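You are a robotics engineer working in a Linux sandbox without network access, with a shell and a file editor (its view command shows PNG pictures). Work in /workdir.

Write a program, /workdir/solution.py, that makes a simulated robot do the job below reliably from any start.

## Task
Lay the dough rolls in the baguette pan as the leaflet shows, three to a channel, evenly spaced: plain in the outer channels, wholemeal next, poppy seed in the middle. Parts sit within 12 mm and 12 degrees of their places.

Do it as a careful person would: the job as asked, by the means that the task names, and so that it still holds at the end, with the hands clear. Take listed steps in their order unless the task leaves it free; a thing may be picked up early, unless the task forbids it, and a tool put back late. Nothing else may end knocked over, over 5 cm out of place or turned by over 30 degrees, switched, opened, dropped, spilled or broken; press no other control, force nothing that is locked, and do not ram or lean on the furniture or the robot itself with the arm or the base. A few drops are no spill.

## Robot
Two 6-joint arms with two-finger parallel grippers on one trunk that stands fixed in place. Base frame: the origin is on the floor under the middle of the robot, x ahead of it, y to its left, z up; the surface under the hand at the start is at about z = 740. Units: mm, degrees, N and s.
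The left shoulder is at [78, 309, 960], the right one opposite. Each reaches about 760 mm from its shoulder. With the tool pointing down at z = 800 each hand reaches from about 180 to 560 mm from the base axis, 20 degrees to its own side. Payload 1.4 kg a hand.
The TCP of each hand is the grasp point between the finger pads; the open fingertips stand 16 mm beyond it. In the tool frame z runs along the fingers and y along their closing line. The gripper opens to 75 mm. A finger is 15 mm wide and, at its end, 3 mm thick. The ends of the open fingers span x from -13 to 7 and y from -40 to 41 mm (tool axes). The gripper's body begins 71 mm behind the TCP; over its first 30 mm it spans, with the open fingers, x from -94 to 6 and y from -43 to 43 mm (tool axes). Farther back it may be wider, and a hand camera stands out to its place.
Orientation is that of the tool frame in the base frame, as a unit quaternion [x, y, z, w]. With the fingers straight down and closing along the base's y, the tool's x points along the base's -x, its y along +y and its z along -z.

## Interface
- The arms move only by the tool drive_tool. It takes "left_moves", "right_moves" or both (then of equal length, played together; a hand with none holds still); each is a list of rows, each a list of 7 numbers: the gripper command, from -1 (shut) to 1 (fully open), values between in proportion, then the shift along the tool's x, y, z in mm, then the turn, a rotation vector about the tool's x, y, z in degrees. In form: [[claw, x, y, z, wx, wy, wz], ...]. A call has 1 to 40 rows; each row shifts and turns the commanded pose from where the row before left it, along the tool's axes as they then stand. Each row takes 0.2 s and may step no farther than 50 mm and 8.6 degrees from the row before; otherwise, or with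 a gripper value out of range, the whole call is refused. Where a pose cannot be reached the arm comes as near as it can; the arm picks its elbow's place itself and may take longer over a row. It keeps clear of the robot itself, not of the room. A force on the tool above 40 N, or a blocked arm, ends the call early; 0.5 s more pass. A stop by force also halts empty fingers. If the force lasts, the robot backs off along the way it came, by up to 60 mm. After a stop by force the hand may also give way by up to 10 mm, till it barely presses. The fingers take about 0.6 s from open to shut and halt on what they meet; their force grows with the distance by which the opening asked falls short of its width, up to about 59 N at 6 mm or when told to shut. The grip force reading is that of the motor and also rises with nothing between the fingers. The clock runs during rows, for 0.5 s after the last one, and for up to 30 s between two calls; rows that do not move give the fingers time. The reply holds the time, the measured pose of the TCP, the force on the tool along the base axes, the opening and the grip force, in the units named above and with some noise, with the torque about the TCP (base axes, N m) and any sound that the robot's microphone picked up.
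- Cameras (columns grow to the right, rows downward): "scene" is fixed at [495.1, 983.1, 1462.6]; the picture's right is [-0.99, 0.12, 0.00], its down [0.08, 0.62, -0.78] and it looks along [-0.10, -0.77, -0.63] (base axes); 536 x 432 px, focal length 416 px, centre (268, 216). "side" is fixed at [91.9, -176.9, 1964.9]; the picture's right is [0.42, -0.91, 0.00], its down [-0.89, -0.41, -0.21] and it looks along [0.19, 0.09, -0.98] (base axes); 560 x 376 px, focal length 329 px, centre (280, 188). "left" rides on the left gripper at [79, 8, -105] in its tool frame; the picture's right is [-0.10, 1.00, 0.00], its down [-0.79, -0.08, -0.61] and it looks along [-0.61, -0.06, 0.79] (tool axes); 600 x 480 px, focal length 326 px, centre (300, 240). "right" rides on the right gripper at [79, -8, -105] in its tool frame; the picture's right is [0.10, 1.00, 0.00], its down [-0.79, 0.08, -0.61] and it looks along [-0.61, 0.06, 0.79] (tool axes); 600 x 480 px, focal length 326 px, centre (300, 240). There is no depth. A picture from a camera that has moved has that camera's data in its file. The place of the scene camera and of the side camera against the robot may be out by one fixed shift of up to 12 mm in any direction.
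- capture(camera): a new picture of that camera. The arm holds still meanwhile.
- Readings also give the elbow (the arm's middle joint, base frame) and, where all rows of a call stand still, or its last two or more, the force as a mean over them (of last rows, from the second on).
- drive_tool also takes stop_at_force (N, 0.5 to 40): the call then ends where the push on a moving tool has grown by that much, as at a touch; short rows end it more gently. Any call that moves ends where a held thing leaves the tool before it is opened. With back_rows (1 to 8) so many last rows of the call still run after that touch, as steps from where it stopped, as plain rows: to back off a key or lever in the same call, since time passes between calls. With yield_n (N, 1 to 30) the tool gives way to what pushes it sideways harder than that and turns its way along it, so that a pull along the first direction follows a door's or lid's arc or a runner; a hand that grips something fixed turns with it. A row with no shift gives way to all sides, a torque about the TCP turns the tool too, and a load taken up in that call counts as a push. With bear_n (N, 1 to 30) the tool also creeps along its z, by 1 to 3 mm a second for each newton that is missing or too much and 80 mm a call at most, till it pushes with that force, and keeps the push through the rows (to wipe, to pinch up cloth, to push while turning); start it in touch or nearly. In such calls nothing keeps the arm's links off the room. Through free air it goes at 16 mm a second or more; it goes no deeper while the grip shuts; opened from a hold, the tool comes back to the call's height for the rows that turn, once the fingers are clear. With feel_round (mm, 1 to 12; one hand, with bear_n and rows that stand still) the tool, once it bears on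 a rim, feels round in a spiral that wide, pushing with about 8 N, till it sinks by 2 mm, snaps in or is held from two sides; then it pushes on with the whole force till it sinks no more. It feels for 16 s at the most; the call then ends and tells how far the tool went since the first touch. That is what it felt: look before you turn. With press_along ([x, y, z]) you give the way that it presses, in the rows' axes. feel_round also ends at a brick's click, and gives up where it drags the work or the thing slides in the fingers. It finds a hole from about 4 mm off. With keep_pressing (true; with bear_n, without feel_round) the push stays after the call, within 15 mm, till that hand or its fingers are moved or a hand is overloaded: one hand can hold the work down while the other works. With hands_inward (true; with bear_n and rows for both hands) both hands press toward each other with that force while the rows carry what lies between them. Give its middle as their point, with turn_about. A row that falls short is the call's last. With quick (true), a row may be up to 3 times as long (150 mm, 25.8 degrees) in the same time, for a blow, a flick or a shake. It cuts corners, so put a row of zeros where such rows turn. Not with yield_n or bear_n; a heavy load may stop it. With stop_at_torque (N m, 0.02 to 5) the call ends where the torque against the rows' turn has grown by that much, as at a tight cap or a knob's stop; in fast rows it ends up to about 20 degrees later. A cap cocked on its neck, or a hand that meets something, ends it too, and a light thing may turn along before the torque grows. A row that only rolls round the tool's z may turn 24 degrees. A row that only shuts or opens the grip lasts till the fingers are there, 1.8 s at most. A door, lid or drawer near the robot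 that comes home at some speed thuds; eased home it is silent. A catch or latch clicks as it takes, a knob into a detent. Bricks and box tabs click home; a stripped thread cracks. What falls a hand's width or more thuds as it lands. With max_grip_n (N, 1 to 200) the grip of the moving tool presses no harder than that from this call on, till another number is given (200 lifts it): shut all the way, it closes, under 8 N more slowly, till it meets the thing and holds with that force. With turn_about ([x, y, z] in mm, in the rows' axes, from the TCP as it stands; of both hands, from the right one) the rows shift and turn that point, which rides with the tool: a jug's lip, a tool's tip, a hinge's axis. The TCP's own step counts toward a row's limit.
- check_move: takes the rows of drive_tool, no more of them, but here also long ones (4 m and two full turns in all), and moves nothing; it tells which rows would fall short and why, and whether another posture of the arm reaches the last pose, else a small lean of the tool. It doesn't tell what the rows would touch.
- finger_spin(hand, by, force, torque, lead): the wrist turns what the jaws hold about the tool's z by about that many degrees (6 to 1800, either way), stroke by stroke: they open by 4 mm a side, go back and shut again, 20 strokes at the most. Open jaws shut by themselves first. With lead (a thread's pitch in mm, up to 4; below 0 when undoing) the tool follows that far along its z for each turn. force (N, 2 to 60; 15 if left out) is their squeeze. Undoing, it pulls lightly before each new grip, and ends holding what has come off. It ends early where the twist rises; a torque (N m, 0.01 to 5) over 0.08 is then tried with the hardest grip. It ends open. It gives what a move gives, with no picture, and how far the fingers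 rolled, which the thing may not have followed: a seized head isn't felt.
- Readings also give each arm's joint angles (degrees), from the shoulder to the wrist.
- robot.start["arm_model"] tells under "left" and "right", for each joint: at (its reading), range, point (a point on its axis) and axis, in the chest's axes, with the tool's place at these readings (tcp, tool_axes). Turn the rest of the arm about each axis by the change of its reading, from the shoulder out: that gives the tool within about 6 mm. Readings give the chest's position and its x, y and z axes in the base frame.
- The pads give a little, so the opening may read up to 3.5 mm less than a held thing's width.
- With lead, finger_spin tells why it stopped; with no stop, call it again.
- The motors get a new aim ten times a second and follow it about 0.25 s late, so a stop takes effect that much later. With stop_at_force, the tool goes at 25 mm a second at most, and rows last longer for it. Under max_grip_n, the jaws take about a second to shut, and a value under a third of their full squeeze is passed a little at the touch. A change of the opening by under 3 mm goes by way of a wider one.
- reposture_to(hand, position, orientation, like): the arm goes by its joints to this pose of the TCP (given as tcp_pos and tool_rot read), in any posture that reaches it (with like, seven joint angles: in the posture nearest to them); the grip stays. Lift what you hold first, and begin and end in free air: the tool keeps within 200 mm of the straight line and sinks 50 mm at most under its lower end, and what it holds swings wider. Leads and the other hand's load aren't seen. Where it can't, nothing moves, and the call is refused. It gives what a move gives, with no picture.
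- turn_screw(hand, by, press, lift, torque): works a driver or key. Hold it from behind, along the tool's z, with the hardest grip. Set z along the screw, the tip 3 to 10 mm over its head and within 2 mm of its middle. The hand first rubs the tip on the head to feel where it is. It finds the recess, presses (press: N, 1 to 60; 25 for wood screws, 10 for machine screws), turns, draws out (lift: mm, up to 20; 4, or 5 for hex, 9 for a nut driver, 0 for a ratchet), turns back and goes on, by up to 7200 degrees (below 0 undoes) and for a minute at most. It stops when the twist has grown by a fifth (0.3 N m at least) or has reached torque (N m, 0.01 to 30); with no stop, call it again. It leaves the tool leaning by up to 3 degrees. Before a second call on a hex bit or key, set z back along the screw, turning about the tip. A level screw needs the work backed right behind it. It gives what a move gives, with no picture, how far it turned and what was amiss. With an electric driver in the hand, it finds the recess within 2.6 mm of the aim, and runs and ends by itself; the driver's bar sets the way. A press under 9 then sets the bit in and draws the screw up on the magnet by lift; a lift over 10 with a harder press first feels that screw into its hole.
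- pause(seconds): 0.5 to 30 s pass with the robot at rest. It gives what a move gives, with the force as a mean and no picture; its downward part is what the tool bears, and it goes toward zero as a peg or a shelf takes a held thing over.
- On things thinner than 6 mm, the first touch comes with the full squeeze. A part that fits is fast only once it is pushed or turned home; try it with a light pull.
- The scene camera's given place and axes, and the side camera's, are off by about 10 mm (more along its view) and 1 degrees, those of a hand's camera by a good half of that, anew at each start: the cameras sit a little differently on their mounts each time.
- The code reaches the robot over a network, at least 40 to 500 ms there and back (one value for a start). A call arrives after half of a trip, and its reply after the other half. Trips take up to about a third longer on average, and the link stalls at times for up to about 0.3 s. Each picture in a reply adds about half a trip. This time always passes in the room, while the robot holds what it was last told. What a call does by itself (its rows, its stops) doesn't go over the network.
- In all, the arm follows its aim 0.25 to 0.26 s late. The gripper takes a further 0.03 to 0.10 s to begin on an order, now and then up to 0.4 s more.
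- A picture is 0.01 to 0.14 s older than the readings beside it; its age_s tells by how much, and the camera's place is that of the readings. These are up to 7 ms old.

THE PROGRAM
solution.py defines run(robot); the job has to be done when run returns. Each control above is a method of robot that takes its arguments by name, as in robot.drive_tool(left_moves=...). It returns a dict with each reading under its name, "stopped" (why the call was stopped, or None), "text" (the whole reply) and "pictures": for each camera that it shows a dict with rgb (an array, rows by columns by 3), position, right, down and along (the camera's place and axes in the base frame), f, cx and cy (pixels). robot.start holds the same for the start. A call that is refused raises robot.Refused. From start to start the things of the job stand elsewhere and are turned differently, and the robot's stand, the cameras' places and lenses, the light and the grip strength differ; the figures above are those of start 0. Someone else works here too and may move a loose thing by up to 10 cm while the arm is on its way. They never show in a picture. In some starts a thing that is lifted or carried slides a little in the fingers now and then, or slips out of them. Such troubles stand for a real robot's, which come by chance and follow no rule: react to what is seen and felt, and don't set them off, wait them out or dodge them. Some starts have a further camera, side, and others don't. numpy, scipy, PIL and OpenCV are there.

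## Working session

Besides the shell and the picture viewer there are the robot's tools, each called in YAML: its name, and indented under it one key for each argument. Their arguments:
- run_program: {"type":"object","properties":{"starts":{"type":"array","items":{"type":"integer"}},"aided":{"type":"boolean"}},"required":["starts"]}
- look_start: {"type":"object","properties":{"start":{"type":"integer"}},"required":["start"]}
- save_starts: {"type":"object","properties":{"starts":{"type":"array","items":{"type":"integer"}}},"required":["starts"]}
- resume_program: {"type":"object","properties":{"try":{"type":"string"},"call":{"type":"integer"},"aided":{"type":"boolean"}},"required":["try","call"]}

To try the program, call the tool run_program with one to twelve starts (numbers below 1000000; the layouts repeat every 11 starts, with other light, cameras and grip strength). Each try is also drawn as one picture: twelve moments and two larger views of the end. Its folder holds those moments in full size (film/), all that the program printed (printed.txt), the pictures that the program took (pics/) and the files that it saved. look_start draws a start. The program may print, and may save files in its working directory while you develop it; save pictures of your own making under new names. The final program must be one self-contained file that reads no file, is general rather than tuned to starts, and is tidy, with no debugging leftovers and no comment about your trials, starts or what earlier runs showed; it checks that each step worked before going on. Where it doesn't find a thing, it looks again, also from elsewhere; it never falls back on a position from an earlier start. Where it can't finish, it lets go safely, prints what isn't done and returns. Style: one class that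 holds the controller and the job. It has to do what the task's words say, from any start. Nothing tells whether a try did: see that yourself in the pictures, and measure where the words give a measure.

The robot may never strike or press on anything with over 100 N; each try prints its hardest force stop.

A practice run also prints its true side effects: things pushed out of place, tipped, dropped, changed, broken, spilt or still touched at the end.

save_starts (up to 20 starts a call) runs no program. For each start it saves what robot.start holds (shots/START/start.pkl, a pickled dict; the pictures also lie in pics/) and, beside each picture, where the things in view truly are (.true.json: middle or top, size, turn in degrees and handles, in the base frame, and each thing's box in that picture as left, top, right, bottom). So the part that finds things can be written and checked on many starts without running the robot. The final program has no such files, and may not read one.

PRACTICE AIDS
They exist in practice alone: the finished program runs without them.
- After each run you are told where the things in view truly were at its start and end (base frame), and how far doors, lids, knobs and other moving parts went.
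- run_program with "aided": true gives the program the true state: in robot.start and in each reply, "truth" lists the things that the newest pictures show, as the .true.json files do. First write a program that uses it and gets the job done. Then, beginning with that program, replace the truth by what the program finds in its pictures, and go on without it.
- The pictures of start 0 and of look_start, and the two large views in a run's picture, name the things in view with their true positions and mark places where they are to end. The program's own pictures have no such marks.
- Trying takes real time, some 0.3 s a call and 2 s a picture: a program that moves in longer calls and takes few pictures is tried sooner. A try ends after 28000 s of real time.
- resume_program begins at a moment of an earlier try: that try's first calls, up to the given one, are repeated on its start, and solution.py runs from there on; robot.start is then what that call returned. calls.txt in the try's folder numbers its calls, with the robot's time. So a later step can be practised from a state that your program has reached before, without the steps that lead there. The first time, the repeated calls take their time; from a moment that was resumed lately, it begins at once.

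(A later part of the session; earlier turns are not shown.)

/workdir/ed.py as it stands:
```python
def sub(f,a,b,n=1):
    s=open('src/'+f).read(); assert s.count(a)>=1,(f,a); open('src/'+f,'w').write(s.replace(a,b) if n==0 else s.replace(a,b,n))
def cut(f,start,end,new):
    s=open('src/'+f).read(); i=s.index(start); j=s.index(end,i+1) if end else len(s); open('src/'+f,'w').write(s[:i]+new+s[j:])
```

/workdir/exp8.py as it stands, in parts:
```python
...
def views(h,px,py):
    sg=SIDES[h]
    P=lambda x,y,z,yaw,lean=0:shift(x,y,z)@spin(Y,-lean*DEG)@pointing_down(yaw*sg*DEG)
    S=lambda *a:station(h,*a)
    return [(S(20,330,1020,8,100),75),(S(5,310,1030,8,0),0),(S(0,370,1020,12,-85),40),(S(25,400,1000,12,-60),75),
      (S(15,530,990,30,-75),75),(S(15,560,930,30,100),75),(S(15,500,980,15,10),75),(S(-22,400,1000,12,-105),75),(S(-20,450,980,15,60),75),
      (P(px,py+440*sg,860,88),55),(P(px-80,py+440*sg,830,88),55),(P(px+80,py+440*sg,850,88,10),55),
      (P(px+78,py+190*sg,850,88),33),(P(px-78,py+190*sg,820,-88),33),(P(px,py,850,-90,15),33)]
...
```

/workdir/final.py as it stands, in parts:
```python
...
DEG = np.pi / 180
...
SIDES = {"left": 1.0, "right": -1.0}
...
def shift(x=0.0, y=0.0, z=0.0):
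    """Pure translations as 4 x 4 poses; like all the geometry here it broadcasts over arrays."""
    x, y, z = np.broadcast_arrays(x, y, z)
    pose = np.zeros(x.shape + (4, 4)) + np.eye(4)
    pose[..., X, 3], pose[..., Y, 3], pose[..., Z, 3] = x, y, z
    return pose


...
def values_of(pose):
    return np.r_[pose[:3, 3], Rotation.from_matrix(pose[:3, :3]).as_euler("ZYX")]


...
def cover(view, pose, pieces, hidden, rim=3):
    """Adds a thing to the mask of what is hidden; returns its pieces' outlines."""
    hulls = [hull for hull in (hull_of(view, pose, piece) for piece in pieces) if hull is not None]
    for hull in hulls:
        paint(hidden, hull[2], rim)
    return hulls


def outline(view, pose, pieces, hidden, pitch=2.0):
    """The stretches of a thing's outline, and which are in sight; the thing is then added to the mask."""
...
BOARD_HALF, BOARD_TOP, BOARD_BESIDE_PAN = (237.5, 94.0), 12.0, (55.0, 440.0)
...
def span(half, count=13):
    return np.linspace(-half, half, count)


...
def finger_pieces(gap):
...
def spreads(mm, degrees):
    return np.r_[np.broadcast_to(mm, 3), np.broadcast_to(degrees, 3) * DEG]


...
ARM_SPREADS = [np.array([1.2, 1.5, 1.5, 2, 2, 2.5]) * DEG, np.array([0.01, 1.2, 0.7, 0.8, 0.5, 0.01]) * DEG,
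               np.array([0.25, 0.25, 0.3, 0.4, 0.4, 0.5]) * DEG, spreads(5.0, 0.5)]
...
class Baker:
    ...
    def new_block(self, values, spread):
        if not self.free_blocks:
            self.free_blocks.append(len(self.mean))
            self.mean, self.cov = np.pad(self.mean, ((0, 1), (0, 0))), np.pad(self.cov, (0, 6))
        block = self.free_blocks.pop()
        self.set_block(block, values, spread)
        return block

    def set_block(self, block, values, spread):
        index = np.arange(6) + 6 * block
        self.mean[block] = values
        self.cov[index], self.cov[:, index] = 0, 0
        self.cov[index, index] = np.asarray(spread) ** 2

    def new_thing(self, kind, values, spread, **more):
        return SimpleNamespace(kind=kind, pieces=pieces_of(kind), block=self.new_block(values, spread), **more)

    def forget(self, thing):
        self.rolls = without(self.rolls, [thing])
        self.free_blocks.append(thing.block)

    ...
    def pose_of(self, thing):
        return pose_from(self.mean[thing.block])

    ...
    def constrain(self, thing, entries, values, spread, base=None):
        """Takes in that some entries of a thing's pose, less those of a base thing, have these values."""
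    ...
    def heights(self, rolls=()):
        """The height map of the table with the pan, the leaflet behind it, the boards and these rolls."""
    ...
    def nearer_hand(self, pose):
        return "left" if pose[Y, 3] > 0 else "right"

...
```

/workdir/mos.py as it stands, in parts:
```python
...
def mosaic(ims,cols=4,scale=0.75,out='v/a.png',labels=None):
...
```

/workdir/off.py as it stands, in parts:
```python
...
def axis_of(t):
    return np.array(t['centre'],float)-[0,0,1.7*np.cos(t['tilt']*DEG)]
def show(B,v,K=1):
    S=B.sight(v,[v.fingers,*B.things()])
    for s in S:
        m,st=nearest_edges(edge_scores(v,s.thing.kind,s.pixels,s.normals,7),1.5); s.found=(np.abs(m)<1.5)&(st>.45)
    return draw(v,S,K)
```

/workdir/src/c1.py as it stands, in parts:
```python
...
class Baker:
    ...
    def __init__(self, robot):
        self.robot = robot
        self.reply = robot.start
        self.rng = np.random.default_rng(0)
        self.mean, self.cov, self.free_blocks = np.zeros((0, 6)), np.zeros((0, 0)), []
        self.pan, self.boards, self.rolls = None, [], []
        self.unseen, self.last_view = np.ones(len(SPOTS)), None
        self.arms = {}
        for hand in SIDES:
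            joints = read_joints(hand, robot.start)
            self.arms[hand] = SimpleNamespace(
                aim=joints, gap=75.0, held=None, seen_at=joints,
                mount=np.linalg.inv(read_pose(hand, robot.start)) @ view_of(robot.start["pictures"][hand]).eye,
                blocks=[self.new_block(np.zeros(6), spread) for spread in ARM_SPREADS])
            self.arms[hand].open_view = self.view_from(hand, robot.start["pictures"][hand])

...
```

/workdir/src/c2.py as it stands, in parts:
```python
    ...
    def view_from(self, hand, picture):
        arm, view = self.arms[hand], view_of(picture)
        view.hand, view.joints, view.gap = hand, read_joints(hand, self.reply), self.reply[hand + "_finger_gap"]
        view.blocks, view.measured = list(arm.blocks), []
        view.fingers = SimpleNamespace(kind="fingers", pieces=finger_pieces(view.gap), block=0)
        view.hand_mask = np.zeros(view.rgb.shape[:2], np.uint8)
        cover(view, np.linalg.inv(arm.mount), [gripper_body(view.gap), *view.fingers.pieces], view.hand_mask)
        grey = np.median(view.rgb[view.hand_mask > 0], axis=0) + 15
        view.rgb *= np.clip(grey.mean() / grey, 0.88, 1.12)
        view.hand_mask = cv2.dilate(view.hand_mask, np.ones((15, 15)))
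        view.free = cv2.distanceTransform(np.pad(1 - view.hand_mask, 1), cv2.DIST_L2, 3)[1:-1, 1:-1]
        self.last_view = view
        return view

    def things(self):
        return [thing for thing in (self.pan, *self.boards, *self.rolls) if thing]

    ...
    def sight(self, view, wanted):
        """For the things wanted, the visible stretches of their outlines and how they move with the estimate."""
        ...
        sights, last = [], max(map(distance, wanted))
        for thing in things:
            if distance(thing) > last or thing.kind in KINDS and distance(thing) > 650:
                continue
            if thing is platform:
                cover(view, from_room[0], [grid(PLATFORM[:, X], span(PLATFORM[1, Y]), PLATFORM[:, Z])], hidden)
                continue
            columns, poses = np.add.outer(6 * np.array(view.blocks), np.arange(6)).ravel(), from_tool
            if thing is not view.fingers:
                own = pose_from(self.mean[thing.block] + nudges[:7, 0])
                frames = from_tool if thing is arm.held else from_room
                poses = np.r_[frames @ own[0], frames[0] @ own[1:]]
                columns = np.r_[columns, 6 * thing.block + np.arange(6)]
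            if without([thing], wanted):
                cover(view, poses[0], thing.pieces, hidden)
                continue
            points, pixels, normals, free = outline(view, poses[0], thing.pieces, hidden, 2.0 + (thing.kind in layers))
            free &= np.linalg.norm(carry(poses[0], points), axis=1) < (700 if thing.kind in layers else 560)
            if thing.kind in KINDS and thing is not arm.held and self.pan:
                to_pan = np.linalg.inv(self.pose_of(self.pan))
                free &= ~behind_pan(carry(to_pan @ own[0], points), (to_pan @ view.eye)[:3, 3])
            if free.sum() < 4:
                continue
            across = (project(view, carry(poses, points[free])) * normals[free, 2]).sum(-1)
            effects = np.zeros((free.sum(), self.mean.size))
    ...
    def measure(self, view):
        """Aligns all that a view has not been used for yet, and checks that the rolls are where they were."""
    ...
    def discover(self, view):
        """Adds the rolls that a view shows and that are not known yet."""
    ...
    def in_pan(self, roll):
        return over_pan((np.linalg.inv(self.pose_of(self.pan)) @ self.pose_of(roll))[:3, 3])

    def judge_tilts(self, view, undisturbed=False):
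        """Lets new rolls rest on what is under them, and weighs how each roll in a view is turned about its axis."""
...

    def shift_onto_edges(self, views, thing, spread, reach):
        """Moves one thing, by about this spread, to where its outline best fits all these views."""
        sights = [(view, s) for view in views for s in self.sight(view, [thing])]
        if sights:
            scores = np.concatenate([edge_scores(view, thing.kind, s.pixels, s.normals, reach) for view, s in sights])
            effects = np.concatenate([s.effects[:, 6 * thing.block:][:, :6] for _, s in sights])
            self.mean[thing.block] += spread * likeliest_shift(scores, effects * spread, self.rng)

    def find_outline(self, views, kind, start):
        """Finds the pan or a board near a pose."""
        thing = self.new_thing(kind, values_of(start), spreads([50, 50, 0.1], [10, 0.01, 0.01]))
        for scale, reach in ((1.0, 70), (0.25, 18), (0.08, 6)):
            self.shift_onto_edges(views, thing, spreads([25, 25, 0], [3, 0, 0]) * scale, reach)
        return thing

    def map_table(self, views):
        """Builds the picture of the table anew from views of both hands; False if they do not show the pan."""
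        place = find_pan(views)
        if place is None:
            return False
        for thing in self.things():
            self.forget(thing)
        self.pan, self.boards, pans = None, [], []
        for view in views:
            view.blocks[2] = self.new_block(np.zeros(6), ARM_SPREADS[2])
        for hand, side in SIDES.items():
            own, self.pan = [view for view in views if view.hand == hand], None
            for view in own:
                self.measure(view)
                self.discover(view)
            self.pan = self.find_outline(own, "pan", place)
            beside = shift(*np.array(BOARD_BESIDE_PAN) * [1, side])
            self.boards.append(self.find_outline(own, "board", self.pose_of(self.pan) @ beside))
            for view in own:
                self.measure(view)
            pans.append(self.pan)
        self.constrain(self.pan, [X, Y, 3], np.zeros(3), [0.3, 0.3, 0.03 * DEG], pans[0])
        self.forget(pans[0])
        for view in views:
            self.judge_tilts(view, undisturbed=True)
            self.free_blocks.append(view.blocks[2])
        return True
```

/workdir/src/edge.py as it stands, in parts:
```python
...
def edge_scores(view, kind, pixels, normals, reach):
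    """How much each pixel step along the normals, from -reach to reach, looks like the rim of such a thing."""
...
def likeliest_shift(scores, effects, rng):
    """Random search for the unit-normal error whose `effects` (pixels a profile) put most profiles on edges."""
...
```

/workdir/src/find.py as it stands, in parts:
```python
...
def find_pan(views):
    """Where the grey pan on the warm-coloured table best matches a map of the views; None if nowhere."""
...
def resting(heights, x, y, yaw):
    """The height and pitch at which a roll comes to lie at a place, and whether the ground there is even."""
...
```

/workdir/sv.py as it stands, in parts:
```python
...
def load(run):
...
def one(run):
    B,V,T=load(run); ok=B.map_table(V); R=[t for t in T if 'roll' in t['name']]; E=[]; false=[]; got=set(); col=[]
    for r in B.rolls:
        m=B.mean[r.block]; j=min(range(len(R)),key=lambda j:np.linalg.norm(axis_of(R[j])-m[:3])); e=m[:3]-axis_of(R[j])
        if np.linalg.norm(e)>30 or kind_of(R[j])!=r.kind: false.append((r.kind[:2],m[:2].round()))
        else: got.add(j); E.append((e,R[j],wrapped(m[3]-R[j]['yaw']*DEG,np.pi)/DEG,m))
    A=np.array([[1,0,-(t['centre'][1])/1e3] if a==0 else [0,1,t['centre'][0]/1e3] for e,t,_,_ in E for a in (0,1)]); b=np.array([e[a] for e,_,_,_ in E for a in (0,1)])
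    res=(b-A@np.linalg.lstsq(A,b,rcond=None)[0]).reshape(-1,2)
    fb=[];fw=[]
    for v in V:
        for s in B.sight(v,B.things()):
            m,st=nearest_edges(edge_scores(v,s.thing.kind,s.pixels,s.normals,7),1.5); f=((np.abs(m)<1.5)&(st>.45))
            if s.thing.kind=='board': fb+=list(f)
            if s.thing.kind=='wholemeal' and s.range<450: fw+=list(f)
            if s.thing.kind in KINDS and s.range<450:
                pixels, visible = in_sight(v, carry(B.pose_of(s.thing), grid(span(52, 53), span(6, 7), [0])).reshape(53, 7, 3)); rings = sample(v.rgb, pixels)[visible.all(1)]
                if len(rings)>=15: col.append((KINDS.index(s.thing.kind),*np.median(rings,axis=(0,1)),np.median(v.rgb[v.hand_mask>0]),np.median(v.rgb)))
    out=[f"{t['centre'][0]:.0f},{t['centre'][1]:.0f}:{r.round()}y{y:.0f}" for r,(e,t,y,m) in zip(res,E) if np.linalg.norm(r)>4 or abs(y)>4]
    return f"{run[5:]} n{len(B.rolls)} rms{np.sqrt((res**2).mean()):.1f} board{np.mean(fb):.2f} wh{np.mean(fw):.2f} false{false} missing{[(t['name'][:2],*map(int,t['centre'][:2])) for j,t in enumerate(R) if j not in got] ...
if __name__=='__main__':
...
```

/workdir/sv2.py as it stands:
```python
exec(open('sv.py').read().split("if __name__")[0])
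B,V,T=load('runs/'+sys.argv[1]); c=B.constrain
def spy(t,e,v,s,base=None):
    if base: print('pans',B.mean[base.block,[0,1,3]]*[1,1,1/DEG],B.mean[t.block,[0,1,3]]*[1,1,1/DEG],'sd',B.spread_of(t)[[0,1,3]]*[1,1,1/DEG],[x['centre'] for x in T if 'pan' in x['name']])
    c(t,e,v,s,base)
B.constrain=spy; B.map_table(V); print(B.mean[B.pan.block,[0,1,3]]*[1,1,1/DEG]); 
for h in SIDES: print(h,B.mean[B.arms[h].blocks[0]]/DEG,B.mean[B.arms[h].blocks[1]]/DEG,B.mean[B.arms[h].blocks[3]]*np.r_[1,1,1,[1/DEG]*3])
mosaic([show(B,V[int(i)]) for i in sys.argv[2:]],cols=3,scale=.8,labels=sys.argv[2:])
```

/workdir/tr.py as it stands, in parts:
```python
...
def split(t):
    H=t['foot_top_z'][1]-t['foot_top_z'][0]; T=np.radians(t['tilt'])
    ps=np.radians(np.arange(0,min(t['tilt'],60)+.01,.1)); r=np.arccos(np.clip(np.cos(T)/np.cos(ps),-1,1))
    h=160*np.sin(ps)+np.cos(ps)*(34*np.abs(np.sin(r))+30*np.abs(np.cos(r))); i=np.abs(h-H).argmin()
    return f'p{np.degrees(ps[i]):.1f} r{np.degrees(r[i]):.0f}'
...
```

View /workdir/v/a.png

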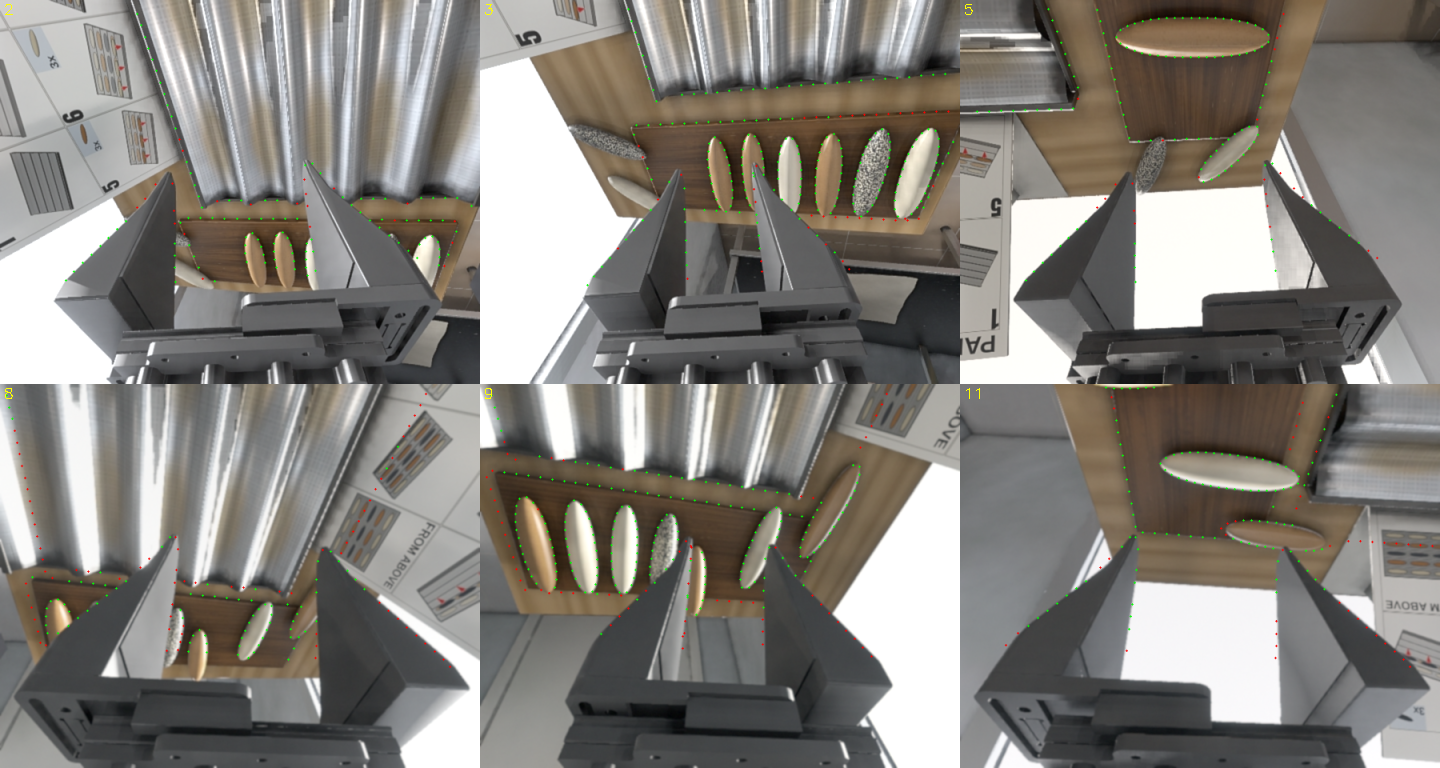

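```bash
cd /workdir && python3 - <<'EOF'
from ed import *
cut('c2.py','    def shift_onto_edges','    def map_table','''    def shift_onto_edges(self, views, thing, spread, reach):
        """Moves one thing, by about this spread, to where its outline best fits these views; returns how well."""
        sights = [(view, s) for view in views for s in self.sight(view, [thing])]
        if not sights:
            return 0.0
        scores = np.concatenate([edge_scores(view, thing.kind, s.pixels, s.normals, reach) for view, s in sights])
        effects = np.concatenate([s.effects[:, 6 * thing.block:][:, :6] for _, s in sights])
        step = spread * likeliest_shift(scores, effects * spread, self.rng)
        self.mean[thing.block] += step
        nearness = np.exp(-0.5 * ((np.arange(-reach, reach + 1) - (effects @ step)[:, None]) / 2.5) ** 2)
        return (scores * nearness).max(1).mean()

    def find_outline(self, views, kind, start):
        """Finds the pan or a board near a pose, trying several distances from the robot."""
        thing, fits = self.new_thing(kind, values_of(start), spreads([50, 50, 0.1], [10, 0.01, 0.01])), []
        self.shift_onto_edges(views, thing, spreads([25, 25, 0], [3, 0, 0]), 70)
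        for values in self.mean[thing.block] + span(48, 7)[:, None] * np.eye(6)[X]:
            self.mean[thing.block] = values
            self.shift_onto_edges(views, thing, spreads([6, 6, 0], [0.8, 0, 0]), 18)
            fit = self.shift_onto_edges(views, thing, spreads([2.5, 2.5, 0], [0.3, 0, 0]), 8)
            fits.append((fit, self.mean[thing.block].copy()))
        self.mean[thing.block] = max(fits, key=lambda option: option[0])[1]
        return thing

''')
sub('c2.py','''        self.forget(pans[0])
''','''        for thing in [pans[0], *(roll for roll in self.rolls if self.in_pan(roll))]:
            self.forget(thing)
''')
EOF
sed -i 's/B,V,T=load(run); ok=B.map_table(V)/B,V,T=load(run); PP=[]; c=B.constrain; B.constrain=lambda t,e,v,s,base=None:(base and PP.append((B.mean[t.block]-B.mean[base.block])[[0,1,3]]*[1,1,1\/DEG]),c(t,e,v,s,base)); ok=B.map_table(V)/; s/n{len(B.rolls)} rms/n{len(B.rolls)} {PP[0]} rms/' sv.py; time python3 sv.py 2>&1 | cut -c1-260
python3 - <<'EOF'
import pickle,glob,numpy as np
for run in sorted(glob.glob('/workdir/runs/01[5-8]*')):
    L=pickle.load(open(run+'/log.pkl','rb')); P=set()
    for i,l in enumerate(L):
        for t in l[2].get('truth',[]) or []:
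            if 'roll' not in t['name']: P.add((t['name'],*np.round(t['centre']).tolist()))
    print(run[-10:],P)
EOF
```

```text
014_start0 n14 [4.4 5.9 0.5] rms0.6 board0.80 wh0.98 false[] missing[('wh', 727, 319)] off[]
014_start1 n13 [ 4.1  0.2 -0.4] rms0.6 board0.82 wh0.97 false[] missing[('po', 753, 596), ('wh', 726, -346)] off[]
014_start10 n14 [-10.7   1.    0.7] rms3.2 board0.95 wh0.95 false[] missing[('po', 763, 244)] off['767,439:[-8. -4.]y5', '630,-496:[-5. 12.]y3', '774,-457:[-4. -0.]y1']
014_start2 n15 [6.  5.4 1. ] rms0.8 board0.92 wh1.00 false[] missing[] off[]
014_start3 n13 [15.6  1.2  0.9] rms1.6 board0.74 wh0.95 false[] missing[('pl', 159, 507), ('wh', 666, 326)] off['683,465:[-3. -3.]y-1', '675,-294:[-5.  2.]y1']
014_start5 n15 [8.7 2.4 0.1] rms1.3 board0.74 wh0.98 false[] missing[] off['742,440:[ 0. -6.]y5']
014_start6 n13 [20.1  4.4  1.2] rms2.5 board0.82 wh0.98 false[] missing[('po', 756, 384), ('wh', 200, -530)] off['709,-418:[-12.   1.]y2']
014_start8 n15 [-15.6   4.4   0.1] rms1.1 board0.83 wh0.98 false[] missing[] off['763,471:[-1. -0.]y5', '702,-423:[-5.  1.]y-2']
014_start9 n14 [-28.8   1.3   0.4] rms1.5 board0.61 wh0.96 false[] missing[('po', 716, 366)] off['649,-324:[-4. -3.]y5']
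016_start4 n14 [1.7 2.3 0.3] rms2.4 board0.85 wh0.97 false[] missing[('po', 706, 468)] off['676,-319:[-9.  7.]y2']
018_start0 n14 [6.1 5.8 0.4] rms0.8 board0.79 wh0.98 false[] missing[('wh', 727, 319)] off[]
018_start5 n14 [4.2 1.6 0.2] rms0.6 board0.69 wh0.98 false[] missing[('wh', 742, 440)] off[]
real	1m18.772s
user	2m29.990s
sys	0m4.012s
Traceback (most recent call last):
  File "<stdin>", line 3, in <module>
FileNotFoundError: [Errno 2] No such file or directory: '/workdir/runs/015_start4/log.pkl'
```

```bash
cd /workdir && python3 sv2.py 014_start9 0 1 2 6 7 8
```

```text
pans [385.4  -5.6  -0.1] [356.6  -4.2   0.3] sd [7.  5.6 1.1] [[380.0, -5.0, 757.0]]
[372.7 -11.   -1.7]
left [-1.6 -0.8  0.1 -0.8 -1.4 -1.8] [ 0.   0.2  0.1  0.1 -0.   0. ] [ 1.9 -1.1 -2.7  0.   0.2  0.2]
right [-1.2  0.1  1.1  1.9  0.4 -0.3] [ 0.  -0.5  0.2  0.2 -0.   0. ] [-4.2  3.5  7.6  0.1 -0.   0. ]
```

View /workdir/v/a.png

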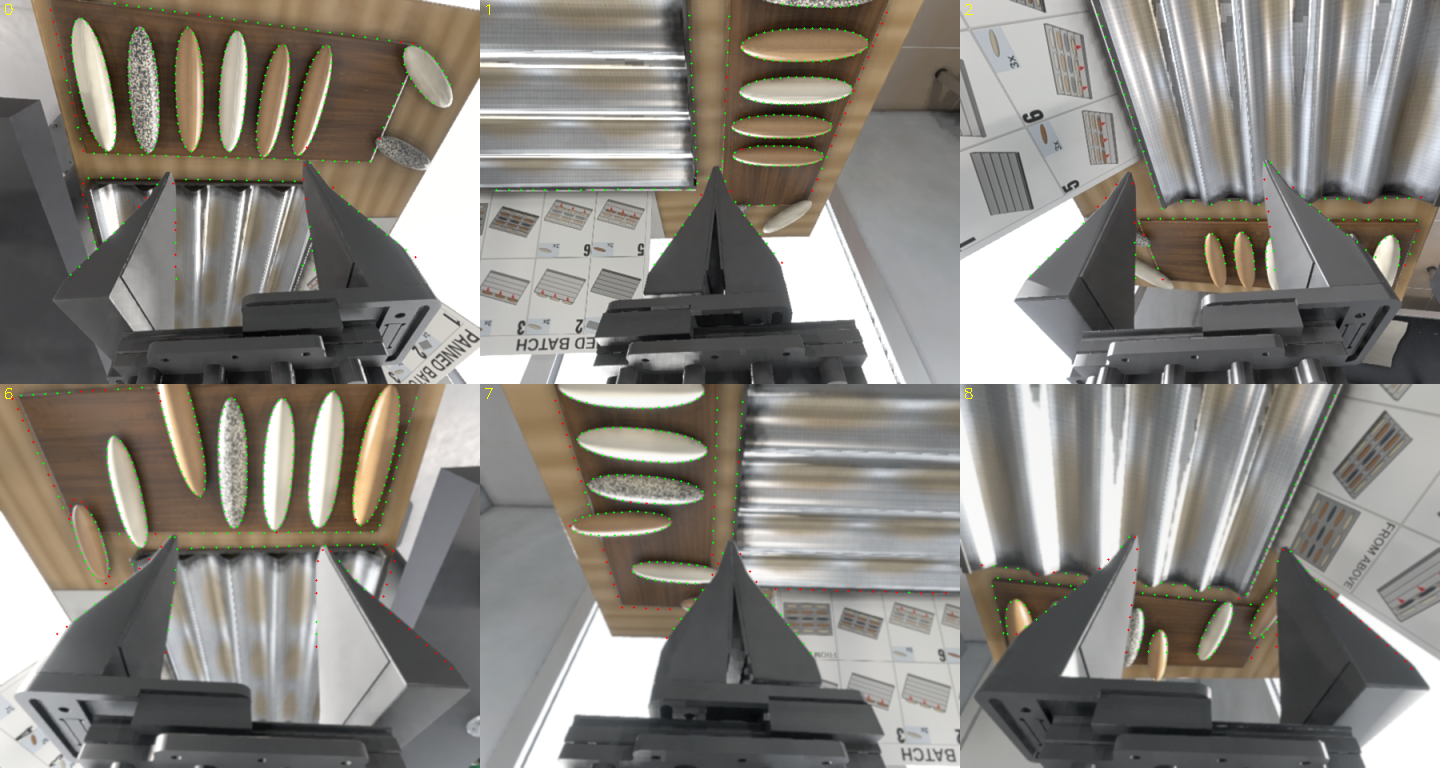

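```bash
cd /workdir && python3 - <<'EOF'
from ed import *
cut('c2.py','    def map_table',None,'''    def map_table(self, views):
        """Builds the picture of the table anew from views of both hands; False if they do not show the pan."""
        place = find_pan(views)
        if place is None:
            return False
        for thing in self.things():
            self.forget(thing)
        self.pan, self.boards, pans = None, [], []
        for view in views:
            view.blocks[2] = self.new_block(np.zeros(6), ARM_SPREADS[2])
        for hand, side in SIDES.items():
            own, self.pan = [view for view in views if view.hand == hand], None
            for view in own:
                self.measure(view)
                self.discover(view)
            self.pan = self.find_outline(own, "pan", place)
            beside = shift(*np.array(BOARD_BESIDE_PAN) * [1, side])
            self.boards.append(self.find_outline(own, "board", self.pose_of(self.pan) @ beside))
            for view in own:
                self.measure(view)
            self.start_over(own, [self.pan, self.boards[-1]])
            pans.append(self.pan)
        self.constrain(self.pan, [X, Y, 3], np.zeros(3), [0.3, 0.3, 0.03 * DEG], pans[0])
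        for thing in [pans[0], *(roll for roll in self.rolls if self.in_pan(roll))]:
            self.forget(thing)
        for view in views:
            self.judge_tilts(view, undisturbed=True)
            self.free_blocks.append(view.blocks[2])
        return True

    def start_over(self, views, things):
        """Aligns one hand's views once more, so that a wrong first match in one of them does not stay."""
        for view in views:
            view.measured = []
            for block, spread in zip(view.blocks, ARM_SPREADS):
                self.set_block(block, self.mean[block] * (spread is not ARM_SPREADS[2]), spread)
        for thing in things:
            self.set_block(thing.block, self.mean[thing.block], spreads([12, 12, 0.1], [2, 0.01, 0.01]))
        for roll in self.rolls:
            if self.nearer_hand(self.pose_of(roll)) == views[0].hand:
                x, y, _, yaw, _, _ = self.mean[roll.block]
                z, pitch, _ = resting(self.heights(), x, y, yaw)
                self.set_block(roll.block, [x, y, z, yaw, pitch, 0], spreads([10, 10, 3], [3, 4, 0.01]))
        for view in views:
            self.measure(view)
''')
EOF
time python3 sv.py 2>&1 | cut -c1-260
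```

```text
014_start0 n14 [6.6 4.4 0.9] rms0.6 board0.89 wh0.98 false[] missing[('wh', 727, 319)] off[]
014_start1 n13 [10. -0. -0.] rms0.7 board0.91 wh0.97 false[] missing[('po', 753, 596), ('wh', 726, -346)] off[]
014_start10 n14 [-19.7  -1.3   0.3] rms2.2 board0.92 wh0.97 false[] missing[('po', 763, 244)] off['669,421:[-5.  1.]y-1', '767,439:[-7. -4.]y7']
014_start2 n15 [4.9 4.1 1.2] rms0.6 board0.95 wh1.00 false[] missing[] off[]
014_start3 n13 [15.7  5.4  0.7] rms0.9 board0.92 wh0.95 false[] missing[('pl', 159, 507), ('wh', 666, 326)] off['683,465:[-3. -3.]y-2']
014_start5 n15 [6.8 1.  0.1] rms1.9 board0.87 wh0.98 false[] missing[] off['742,440:[-4. -9.]y5']
014_start6 n13 [24.7  3.   1.5] rms2.4 board0.88 wh0.97 false[] missing[('po', 756, 384), ('wh', 200, -530)] off['709,-418:[-9.  6.]y5']
014_start8 n15 [-11.5   3.9   0.3] rms1.0 board0.83 wh0.99 false[] missing[] off['763,471:[1. 1.]y6']
014_start9 n14 [20.9 -0.2  0.8] rms5.7 board0.63 wh0.98 false[] missing[('po', 716, 366)] off['216,437:[  3. -10.]y1', '333,441:[ 2. -5.]y2', '509,440:[2. 5.]y1', '274,436:[ 3. -7.]y1', '692,491:[ 1. 14.]y1', '284,-431:[ 1. -5.]y2', '555,-404:[-5.  7.]y1', '22
016_start4 n14 [-4.9  2.6  0.4] rms2.1 board0.94 wh0.96 false[] missing[('po', 706, 468)] off['676,-319:[-8.  6.]y2']
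018_start0 n14 [6.2 4.  1. ] rms0.7 board0.66 wh0.98 false[] missing[('wh', 727, 319)] off[]
018_start5 n14 [4.2 0.7 0.4] rms0.6 board0.80 wh0.98 false[] missing[('wh', 742, 440)] off[]
real	1m29.599s
user	2m50.931s
sys	0m4.107s
```

```bash
cd /workdir && cat > sv3.py <<'EOF'
exec(open('sv.py').read().split("if __name__")[0])
B,V,T=load('runs/'+sys.argv[1]); R=[t for t in T if 'roll' in t['name']]; ims=[]
own=V[6:]
for v in own: v.blocks[2]=B.new_block(np.zeros(6),ARM_SPREADS[2])
for v in own:
    B.measure(v); B.discover(v); ims.append(show(B,v))
    print(B.mean[v.blocks[0]]/DEG,B.mean[v.blocks[2]]/DEG,B.mean[v.blocks[3]]*np.r_[1,1,1,[1/DEG]*3],v.gap)
    print('   ',*[f"{r.kind[:2]}{B.mean[r.block,0]:.0f}{(B.mean[r.block,:3]-min((axis_of(t) for t in R),key=lambda a:np.linalg.norm(a-B.mean[r.block,:3]))).round()}" for r in B.rolls])
mosaic(ims,cols=3,scale=.8)
EOF
python3 sv3.py 014_start9
```

```text
[ 0.   1.4  1.1  0.2 -0.3  0. ] [ 0.  0.  0.  0. -0.  0.] [-4.1  4.2  4.3  0.  -0.1 -0.1] 75.1
    pl282[-2.  1. -4.] pl549[-6. -1. -5.] pl340[-3. -0. -2.] wh225[ 0.  1. -3.]
[ 0.1  1.1  1.2  0.8  0.2 -1.8] [-0.   0.1  0.  -0.1  0.2 -0. ] [-3.9  3.5  5.8 -0.2 -0.2 -0.2] 0.2
    pl278[-6. -2. -4.] pl543[-12.   5.  -3.] pl336[-7. -1. -4.] wh221[-4. -4. -2.] po393[-8.  2. -3.] wh452[-6.  0. -8.]
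[ 0.   0.9  1.3  1.4 -0.  -1.8] [-0.   0.   0.1  0.1  0.1 -0. ] [-3.9  3.3  6.  -0.2 -0.2 -0.3] 75.3
    pl275[-9.  2. -4.] pl540[-15.   8.  -4.] pl332[-11.   2.  -4.] wh218[-7. -1. -2.] po390[-11.   5.  -5.] wh449[-9.  4. -8.]
[ 0.1  0.6  1.4  1.6  0.  -1.3] [-0.  -0.1  0.   0.1 -0.  -0.1] [-4.1  3.4  6.8 -0.  -0.1 -0.1] 40.0
    pl273[-11.   3.  -4.] pl539[-16.   7.  -5.] pl330[-13.   3.  -4.] wh215[-10.   2.  -2.] po388[-13.   6.  -4.] wh446[-12.   5.  -7.] wh626[-23.   7.  -1.]
[ 0.2  0.5  1.5  1.7  0.1 -1.2] [ 0.1  0.   0.  -0.  -0.1 -0. ] [-4.2  3.6  6.9  0.  -0.1 -0.1] 75.3
    pl271[-13.   3.  -3.] pl537[-18.   6.  -6.] pl329[-14.   3.  -4.] wh213[-12.   2.  -2.] po386[-15.   5.  -5.] wh443[-15.   5.  -7.] wh623[-26.   6.  -0.]
[ 0.2  0.4  1.5  1.9  0.2 -0.9] [ 0.1 -0.   0.   0.2 -0.2  0.1] [-4.2  3.6  7.2  0.1 -0.  -0. ] 75.3
    pl270[-14.   3.  -3.] pl537[-18.   5.  -6.] pl328[-15.   3.  -4.] wh212[-13.   2.  -2.] po385[-16.   5.  -4.] wh442[-16.   4.  -7.] wh623[-26.   5.  -1.]
```

View /workdir/v/a.png

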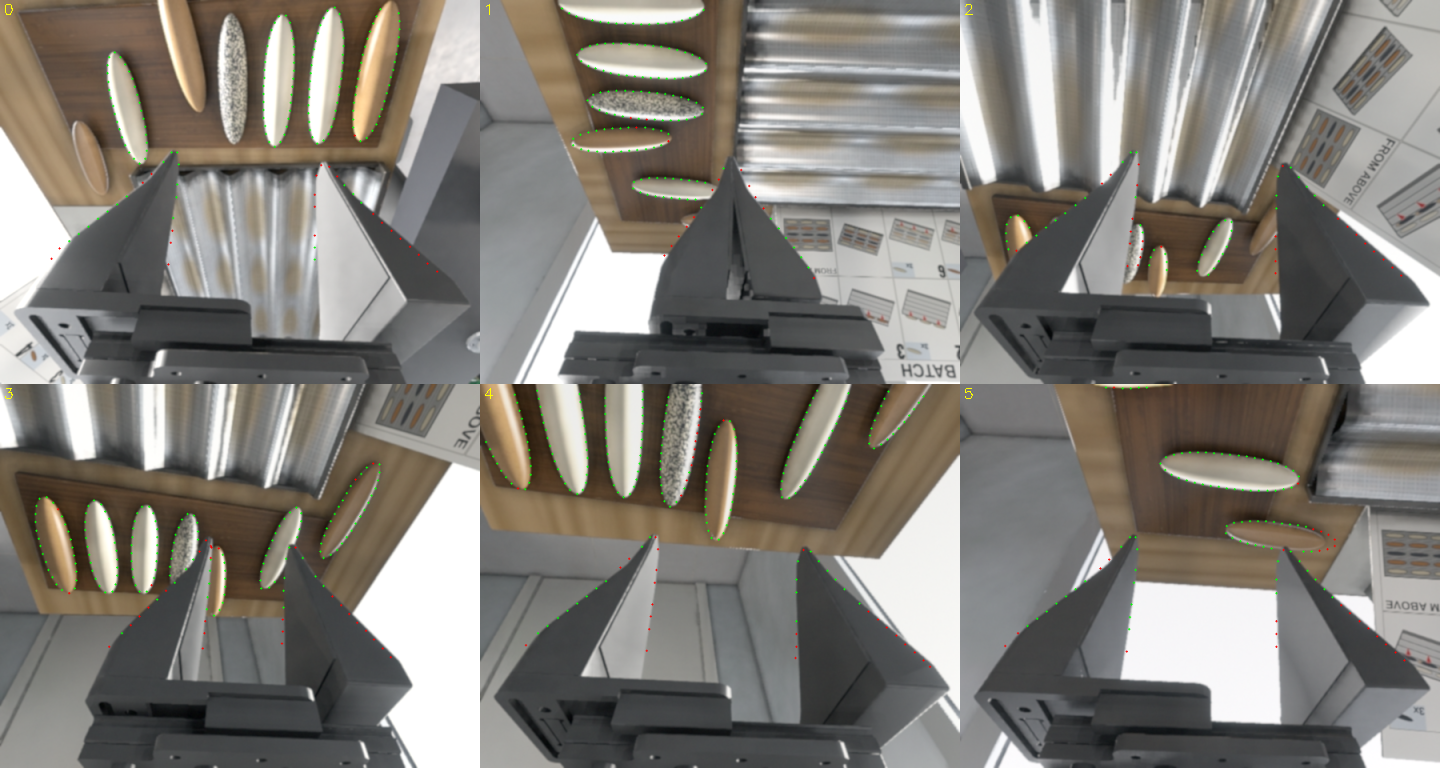

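```bash
cd /workdir && python3 - <<'EOF'
from ed import *
sub('c1.py','''            self.arms[hand].open_view =''','''            self.arms[hand].fingers = SimpleNamespace(kind="fingers", block=self.arms[hand].blocks[3])
            self.arms[hand].open_view =''')
sub('c2.py','''        view.fingers = SimpleNamespace(kind="fingers", pieces=finger_pieces(view.gap), block=0)
''','''        view.fingers, view.finger_pieces = arm.fingers, finger_pieces(view.gap)
''')
sub('c2.py','*view.fingers.pieces]','*view.finger_pieces]')
sub('c2.py','''            if thing is not view.fingers:
                own =''','''            pieces = view.finger_pieces if thing is view.fingers else thing.pieces
            if thing is not view.fingers:
                own =''')
sub('c2.py','cover(view, poses[0], thing.pieces, hidden)','cover(view, poses[0], pieces, hidden)')
sub('c2.py','outline(view, poses[0], thing.pieces, hidden,','outline(view, poses[0], pieces, hidden,')
sub('c2.py','''            for view in own:
                self.measure(view)
                self.discover(view)
''','''            self.find_mount(own)
            for view in own:
                self.measure(view)
                self.discover(view)
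''')
sub('c2.py','''    def start_over(''','''    def find_mount(self, views):
        """Finds how a hand's camera sits on its mount, from where the fingers show in all its views."""
        fingers = views[0].fingers
        self.mean[fingers.block] = 0
        for scale, reach in ((1.0, 40), (0.4, 14), (0.15, 6)):
            self.shift_onto_edges(views, fingers, ARM_SPREADS[3] * scale, reach)
        self.set_block(fingers.block, self.mean[fingers.block], spreads(1.3, 0.5))

    def start_over(''')
sub('c2.py','zip(view.blocks, ARM_SPREADS):','zip(view.blocks[:3], ARM_SPREADS):')
EOF
sed -i 's/^own=V\[6:\]/own=V[6:]; B.find_mount(own); print(B.mean[own[0].blocks[3]])/' sv3.py; python3 sv3.py 014_start9 | tail -3;  time python3 sv.py 2>&1 | cut -c1-260
```

```text
    pl272[-12.   3.  -3.] wh215[-10.   2.  -2.] pl539[-16.   5.  -5.] pl330[-13.   3.  -3.] po387[-14.   5.  -4.] wh444[-14.   4.  -6.] wh629[-20.   1.  -3.]
[ 0.2  0.3  1.4  1.9  0.2 -0.8] [ 0.1 -0.   0.1  0.3 -0.2  0.1] [-4.9  3.7  8.3  0.1  0.   0. ] 75.3
    pl271[-13.   3.  -3.] wh213[-12.   2.  -2.] pl538[-17.   4.  -5.] pl329[-14.   2.  -3.] po386[-15.   4.  -4.] wh443[-15.   4.  -6.] wh627[-22.  -0.  -3.]
014_start0 n15 [7.6 2.  0.4] rms1.2 board0.89 wh0.98 false[] missing[] off['727,319:[3. 5.]y-2']
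014_start1 n13 [10.5 -0.6 -0.2] rms0.6 board0.89 wh0.97 false[] missing[('po', 753, 596), ('wh', 726, -346)] off[]
014_start10 n14 [-14.3  -2.1   0.6] rms1.5 board0.92 wh0.99 false[] missing[('po', 763, 244)] off['767,439:[-4.  4.]y8', '774,-457:[-4.  1.]y1']
014_start2 n15 [4.3 2.2 1.1] rms0.6 board0.94 wh1.00 false[] missing[] off[]
014_start3 n14 [16.4  6.9  1. ] rms1.2 board0.92 wh0.92 false[] missing[('pl', 159, 507)] off['675,-294:[-4.  2.]y2']
014_start5 n15 [ 5.4 -1.  -0.1] rms1.5 board0.88 wh0.98 false[] missing[] off['742,440:[-4. -6.]y4']
014_start6 n13 [20.1  6.1  1.5] rms1.3 board0.93 wh0.98 false[] missing[('po', 756, 384), ('wh', 200, -530)] off['709,-418:[-5. -2.]y4']
014_start8 n14 [-8.2  2.   0.1] rms0.7 board0.80 wh0.99 false[] missing[('po', 702, -423)] off[]
014_start9 n14 [23.1 -0.4  0.8] rms5.5 board0.65 wh0.98 false[] missing[('po', 716, 366)] off['333,441:[ 2. -5.]y2', '216,437:[  3. -10.]y1', '509,440:[2. 5.]y1', '274,436:[ 3. -7.]y1', '692,491:[ 1. 14.]y1', '284,-431:[ 1. -5.]y2', '225,-433:[ 2. -9.]y1', '55
016_start4 n15 [-6.1  2.5  0.5] rms2.5 board0.96 wh0.97 false[] missing[] off['676,-319:[-11.   6.]y4']
018_start0 n14 [4.6 1.6 0.4] rms0.5 board0.92 wh0.98 false[] missing[('wh', 727, 319)] off[]
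018_start5 n14 [ 4.2 -1.   0.3] rms0.5 board0.82 wh0.98 false[] missing[('wh', 742, 440)] off[]
real	1m33.056s
user	2m55.915s
sys	0m4.411s
```

```bash
cd /workdir && cat > sv4.py <<'EOF'
exec(open('sv.py').read().split("if __name__")[0])
B,V,T=load('runs/'+sys.argv[1]); own=V[6:]; B.find_mount(own); print(own[0].focal,V[0].focal,B.mean[own[0].blocks[3]]*np.r_[1,1,1,[1/DEG]*3],B.arms['right'].mount[:3,3])
for v in own: v.blocks[2]=B.new_block(np.zeros(6),ARM_SPREADS[2])
ims=[]
for i in (1,4):
    v=own[i]; im=show(B,v,2); ims.append(im[300:800,100:1100] if i==4 else im[300:800,350:850])
cv2.imwrite('v/a.png',np.hstack(ims))
EOF
python3 sv4.py 014_start9
```

```text
326.3 326.3 [-4.7  3.5  8.1  0.  -0.1 -0. ] [  80.3   -8.4 -104.3]
```

View /workdir/v/a.png

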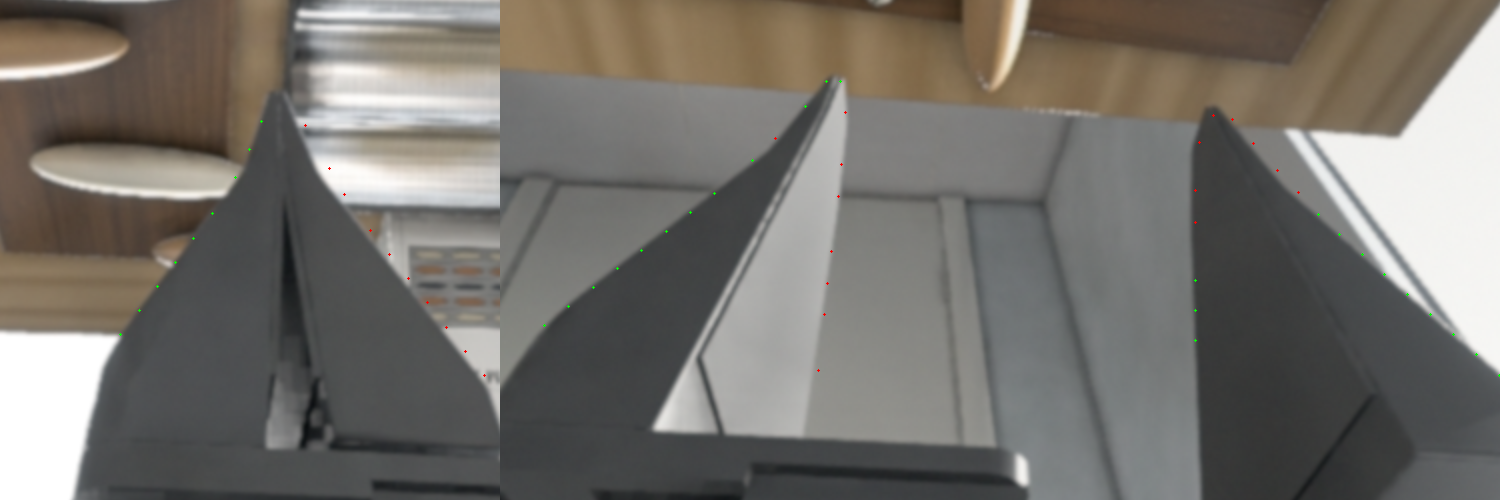

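```bash
cd /workdir && cat > sv5.py <<'EOF'
exec(open('sv.py').read().split("if __name__")[0])
B,V,T=load('runs/'+sys.argv[1]); f=B.shift_onto_edges
def spy(views,t,sp,reach):
    r=f(views,t,sp,reach)
    if t.kind in('pan','board') and reach in(8,70): print(t.kind[0],reach,B.mean[t.block,[0,1,3]]*[1,1,1/DEG],round(r,2),end=' | ' if reach==8 else '\n  ')
    return r
B.shift_onto_edges=spy; print(find_pan(V)[:2,3]); B.map_table(V)
EOF
python3 sv5.py 014_start9
```

```text
[405. -10.]
p 70 [384.1  -5.3  -0.3] 0.68
  p 8 [336.4  -5.6  -0.2] 0.81 | p 8 [356.9  -5.   -0.5] 0.83 | p 8 [382.2  -5.5  -0.4] 1.22 | p 8 [382.   -5.4  -0.2] 1.23 | p 8 [382.6  -5.5  -0.3] 1.22 | p 8 [420.4  -5.3  -0.3] 0.7 | p 8 [433.2  -5.7  -0.3] 0.69 | b 70 [424.3 437.1  -0.1] 1.06
  b 8 [369.6 438.2  -0.1] 0.82 | b 8 [391.6 438.1  -0.1] 0.79 | b 8 [424.  436.5  -0. ] 1.06 | b 8 [425.  437.6  -0.1] 1.09 | b 8 [424.8 437.6  -0.1] 1.09 | b 8 [451.7 438.   -0. ] 0.92 | b 8 [466.2 436.6  -0.1] 0.89 | p 70 [435.5  -4.4   0.5] 0.53
  p 8 [384.6  -4.2   0.4] 0.65 | p 8 [407.   -3.7   0.6] 0.7 | p 8 [408.7  -4.1   0.2] 0.69 | p 8 [435.7  -3.9   0.5] 0.64 | p 8 [446.3  -3.9   0.5] 0.59 | p 8 [467.1  -4.2   0.5] 0.53 | p 8 [486.3  -3.2   0.5] 0.51 | b 70 [ 402.2 -428.9   -0.9] 0.73
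  b 8 [ 371.3 -428.4   -0.9] 0.68 | b 8 [ 370.  -428.8   -0.7] 0.68 | b 8 [ 404.9 -429.5   -0.6] 0.82 | b 8 [ 405.8 -429.5   -1. ] 0.82 | b 8 [ 418.9 -429.7   -0.9] 0.81 | b 8 [ 437.3 -430.1   -0.8] 0.65 | b 8 [ 450.2 -429.8   -0.9] 0.67 | 
```

```bash
cd /workdir && python3 - <<'EOF'
from ed import *
sub('c2.py','''        for values in self.mean[thing.block] + span(48, 7)[:, None] * np.eye(6)[X]:
            self.mean[thing.block] = values
''','''        rough = self.mean[thing.block].copy()
        for x in start[X, 3] + span(80, 11):
            self.mean[thing.block] = np.r_[x, rough[1:]]
''')
sub('c2.py','''        self.mean[thing.block] = max(fits, key=lambda option: option[0])[1]
''','''        thing.fit, self.mean[thing.block] = max(fits, key=lambda option: option[0])
        thing.fits = fits
''')
EOF
sed -i 's/PP.append((B.mean\[t.block\]-B.mean\[base.block\])\[\[0,1,3\]\]\*\[1,1,1\/DEG\])/PP.append(f"{(B.mean[t.block]-B.mean[base.block])[[0,1,3]]*[1,1,1\/DEG]} "+" ".join(f"{p.fit:.2f}\/{max(f for f,m in p.fits if abs(m[0]-max(p.fits,key=lambda o:o[0])[1][0])>12):.2f}" for p in (base,t)))/' sv.py;  time python3 sv.py 2>&1 | cut -c1-200
```

```text
014_start0 n15 [8.4 1.5 0.4] 1.11/0.97 1.06/1.00 rms1.2 board0.90 wh0.98 false[] missing[] off['727,319:[3. 5.]y-2']
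014_start1 n13 [11.2 -0.7 -0.2] 1.06/0.91 1.10/0.91 rms0.6 board0.90 wh0.97 false[] missing[('po', 753, 596), ('wh', 726, -346)] off[]
014_start10 n14 [-16.  -11.7  -1. ] 1.26/1.11 0.94/0.77 rms1.9 board0.95 wh0.99 false[] missing[('po', 763, 244)] off['767,439:[-5. -7.]y5']
014_start2 n15 [4.3 2.  1.1] 1.07/0.84 1.08/0.92 rms0.6 board0.94 wh1.00 false[] missing[] off[]
014_start3 n14 [18.3  5.9  1.1] 0.95/0.73 1.11/0.82 rms1.2 board0.94 wh0.93 false[] missing[('pl', 159, 507)] off['569,512:[3. 2.]y2']
014_start5 n15 [ 5.2 -1.  -0.1] 1.07/0.86 1.04/0.93 rms1.6 board0.88 wh0.99 false[] missing[] off['742,440:[-5. -7.]y5']
014_start6 n13 [19.1  6.5  1.7] 1.14/0.92 1.09/0.76 rms0.5 board0.93 wh0.99 false[] missing[('po', 756, 384), ('wh', 200, -530)] off[]
014_start8 n15 [-9.7  3.5  0.3] 1.13/0.97 1.11/0.94 rms1.8 board0.84 wh0.99 false[] missing[] off['763,471:[-6.  5.]y4']
014_start9 n14 [-28.8   0.4   1.1] 1.22/0.84 0.98/0.71 rms2.5 board0.69 wh0.95 false[] missing[('po', 716, 366)] off['649,-324:[ -4. -11.]y5']
016_start4 n15 [-3.8  1.3  0.3] 1.23/0.83 1.37/0.92 rms2.5 board0.96 wh0.95 false[] missing[] off['676,-319:[-4. 12.]y1']
018_start0 n15 [72.7  1.5  0.3] 1.15/1.15 1.05/0.98 rms7.5 board0.91 wh0.98 false[('pl', array([536., 213.]))] missing[('wh', 727, 319)] off['238,413:[  3. -10.]y4', '588,433:[ 4. 13.]y4', '354,422:[ 
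018_start5 n14 [ 3.3 -0.8  0.3] 1.03/0.87 1.02/0.92 rms0.5 board0.84 wh0.98 false[] missing[('wh', 742, 440)] off[]
real	1m42.564s
user	3m15.916s
sys	0m4.332s
```

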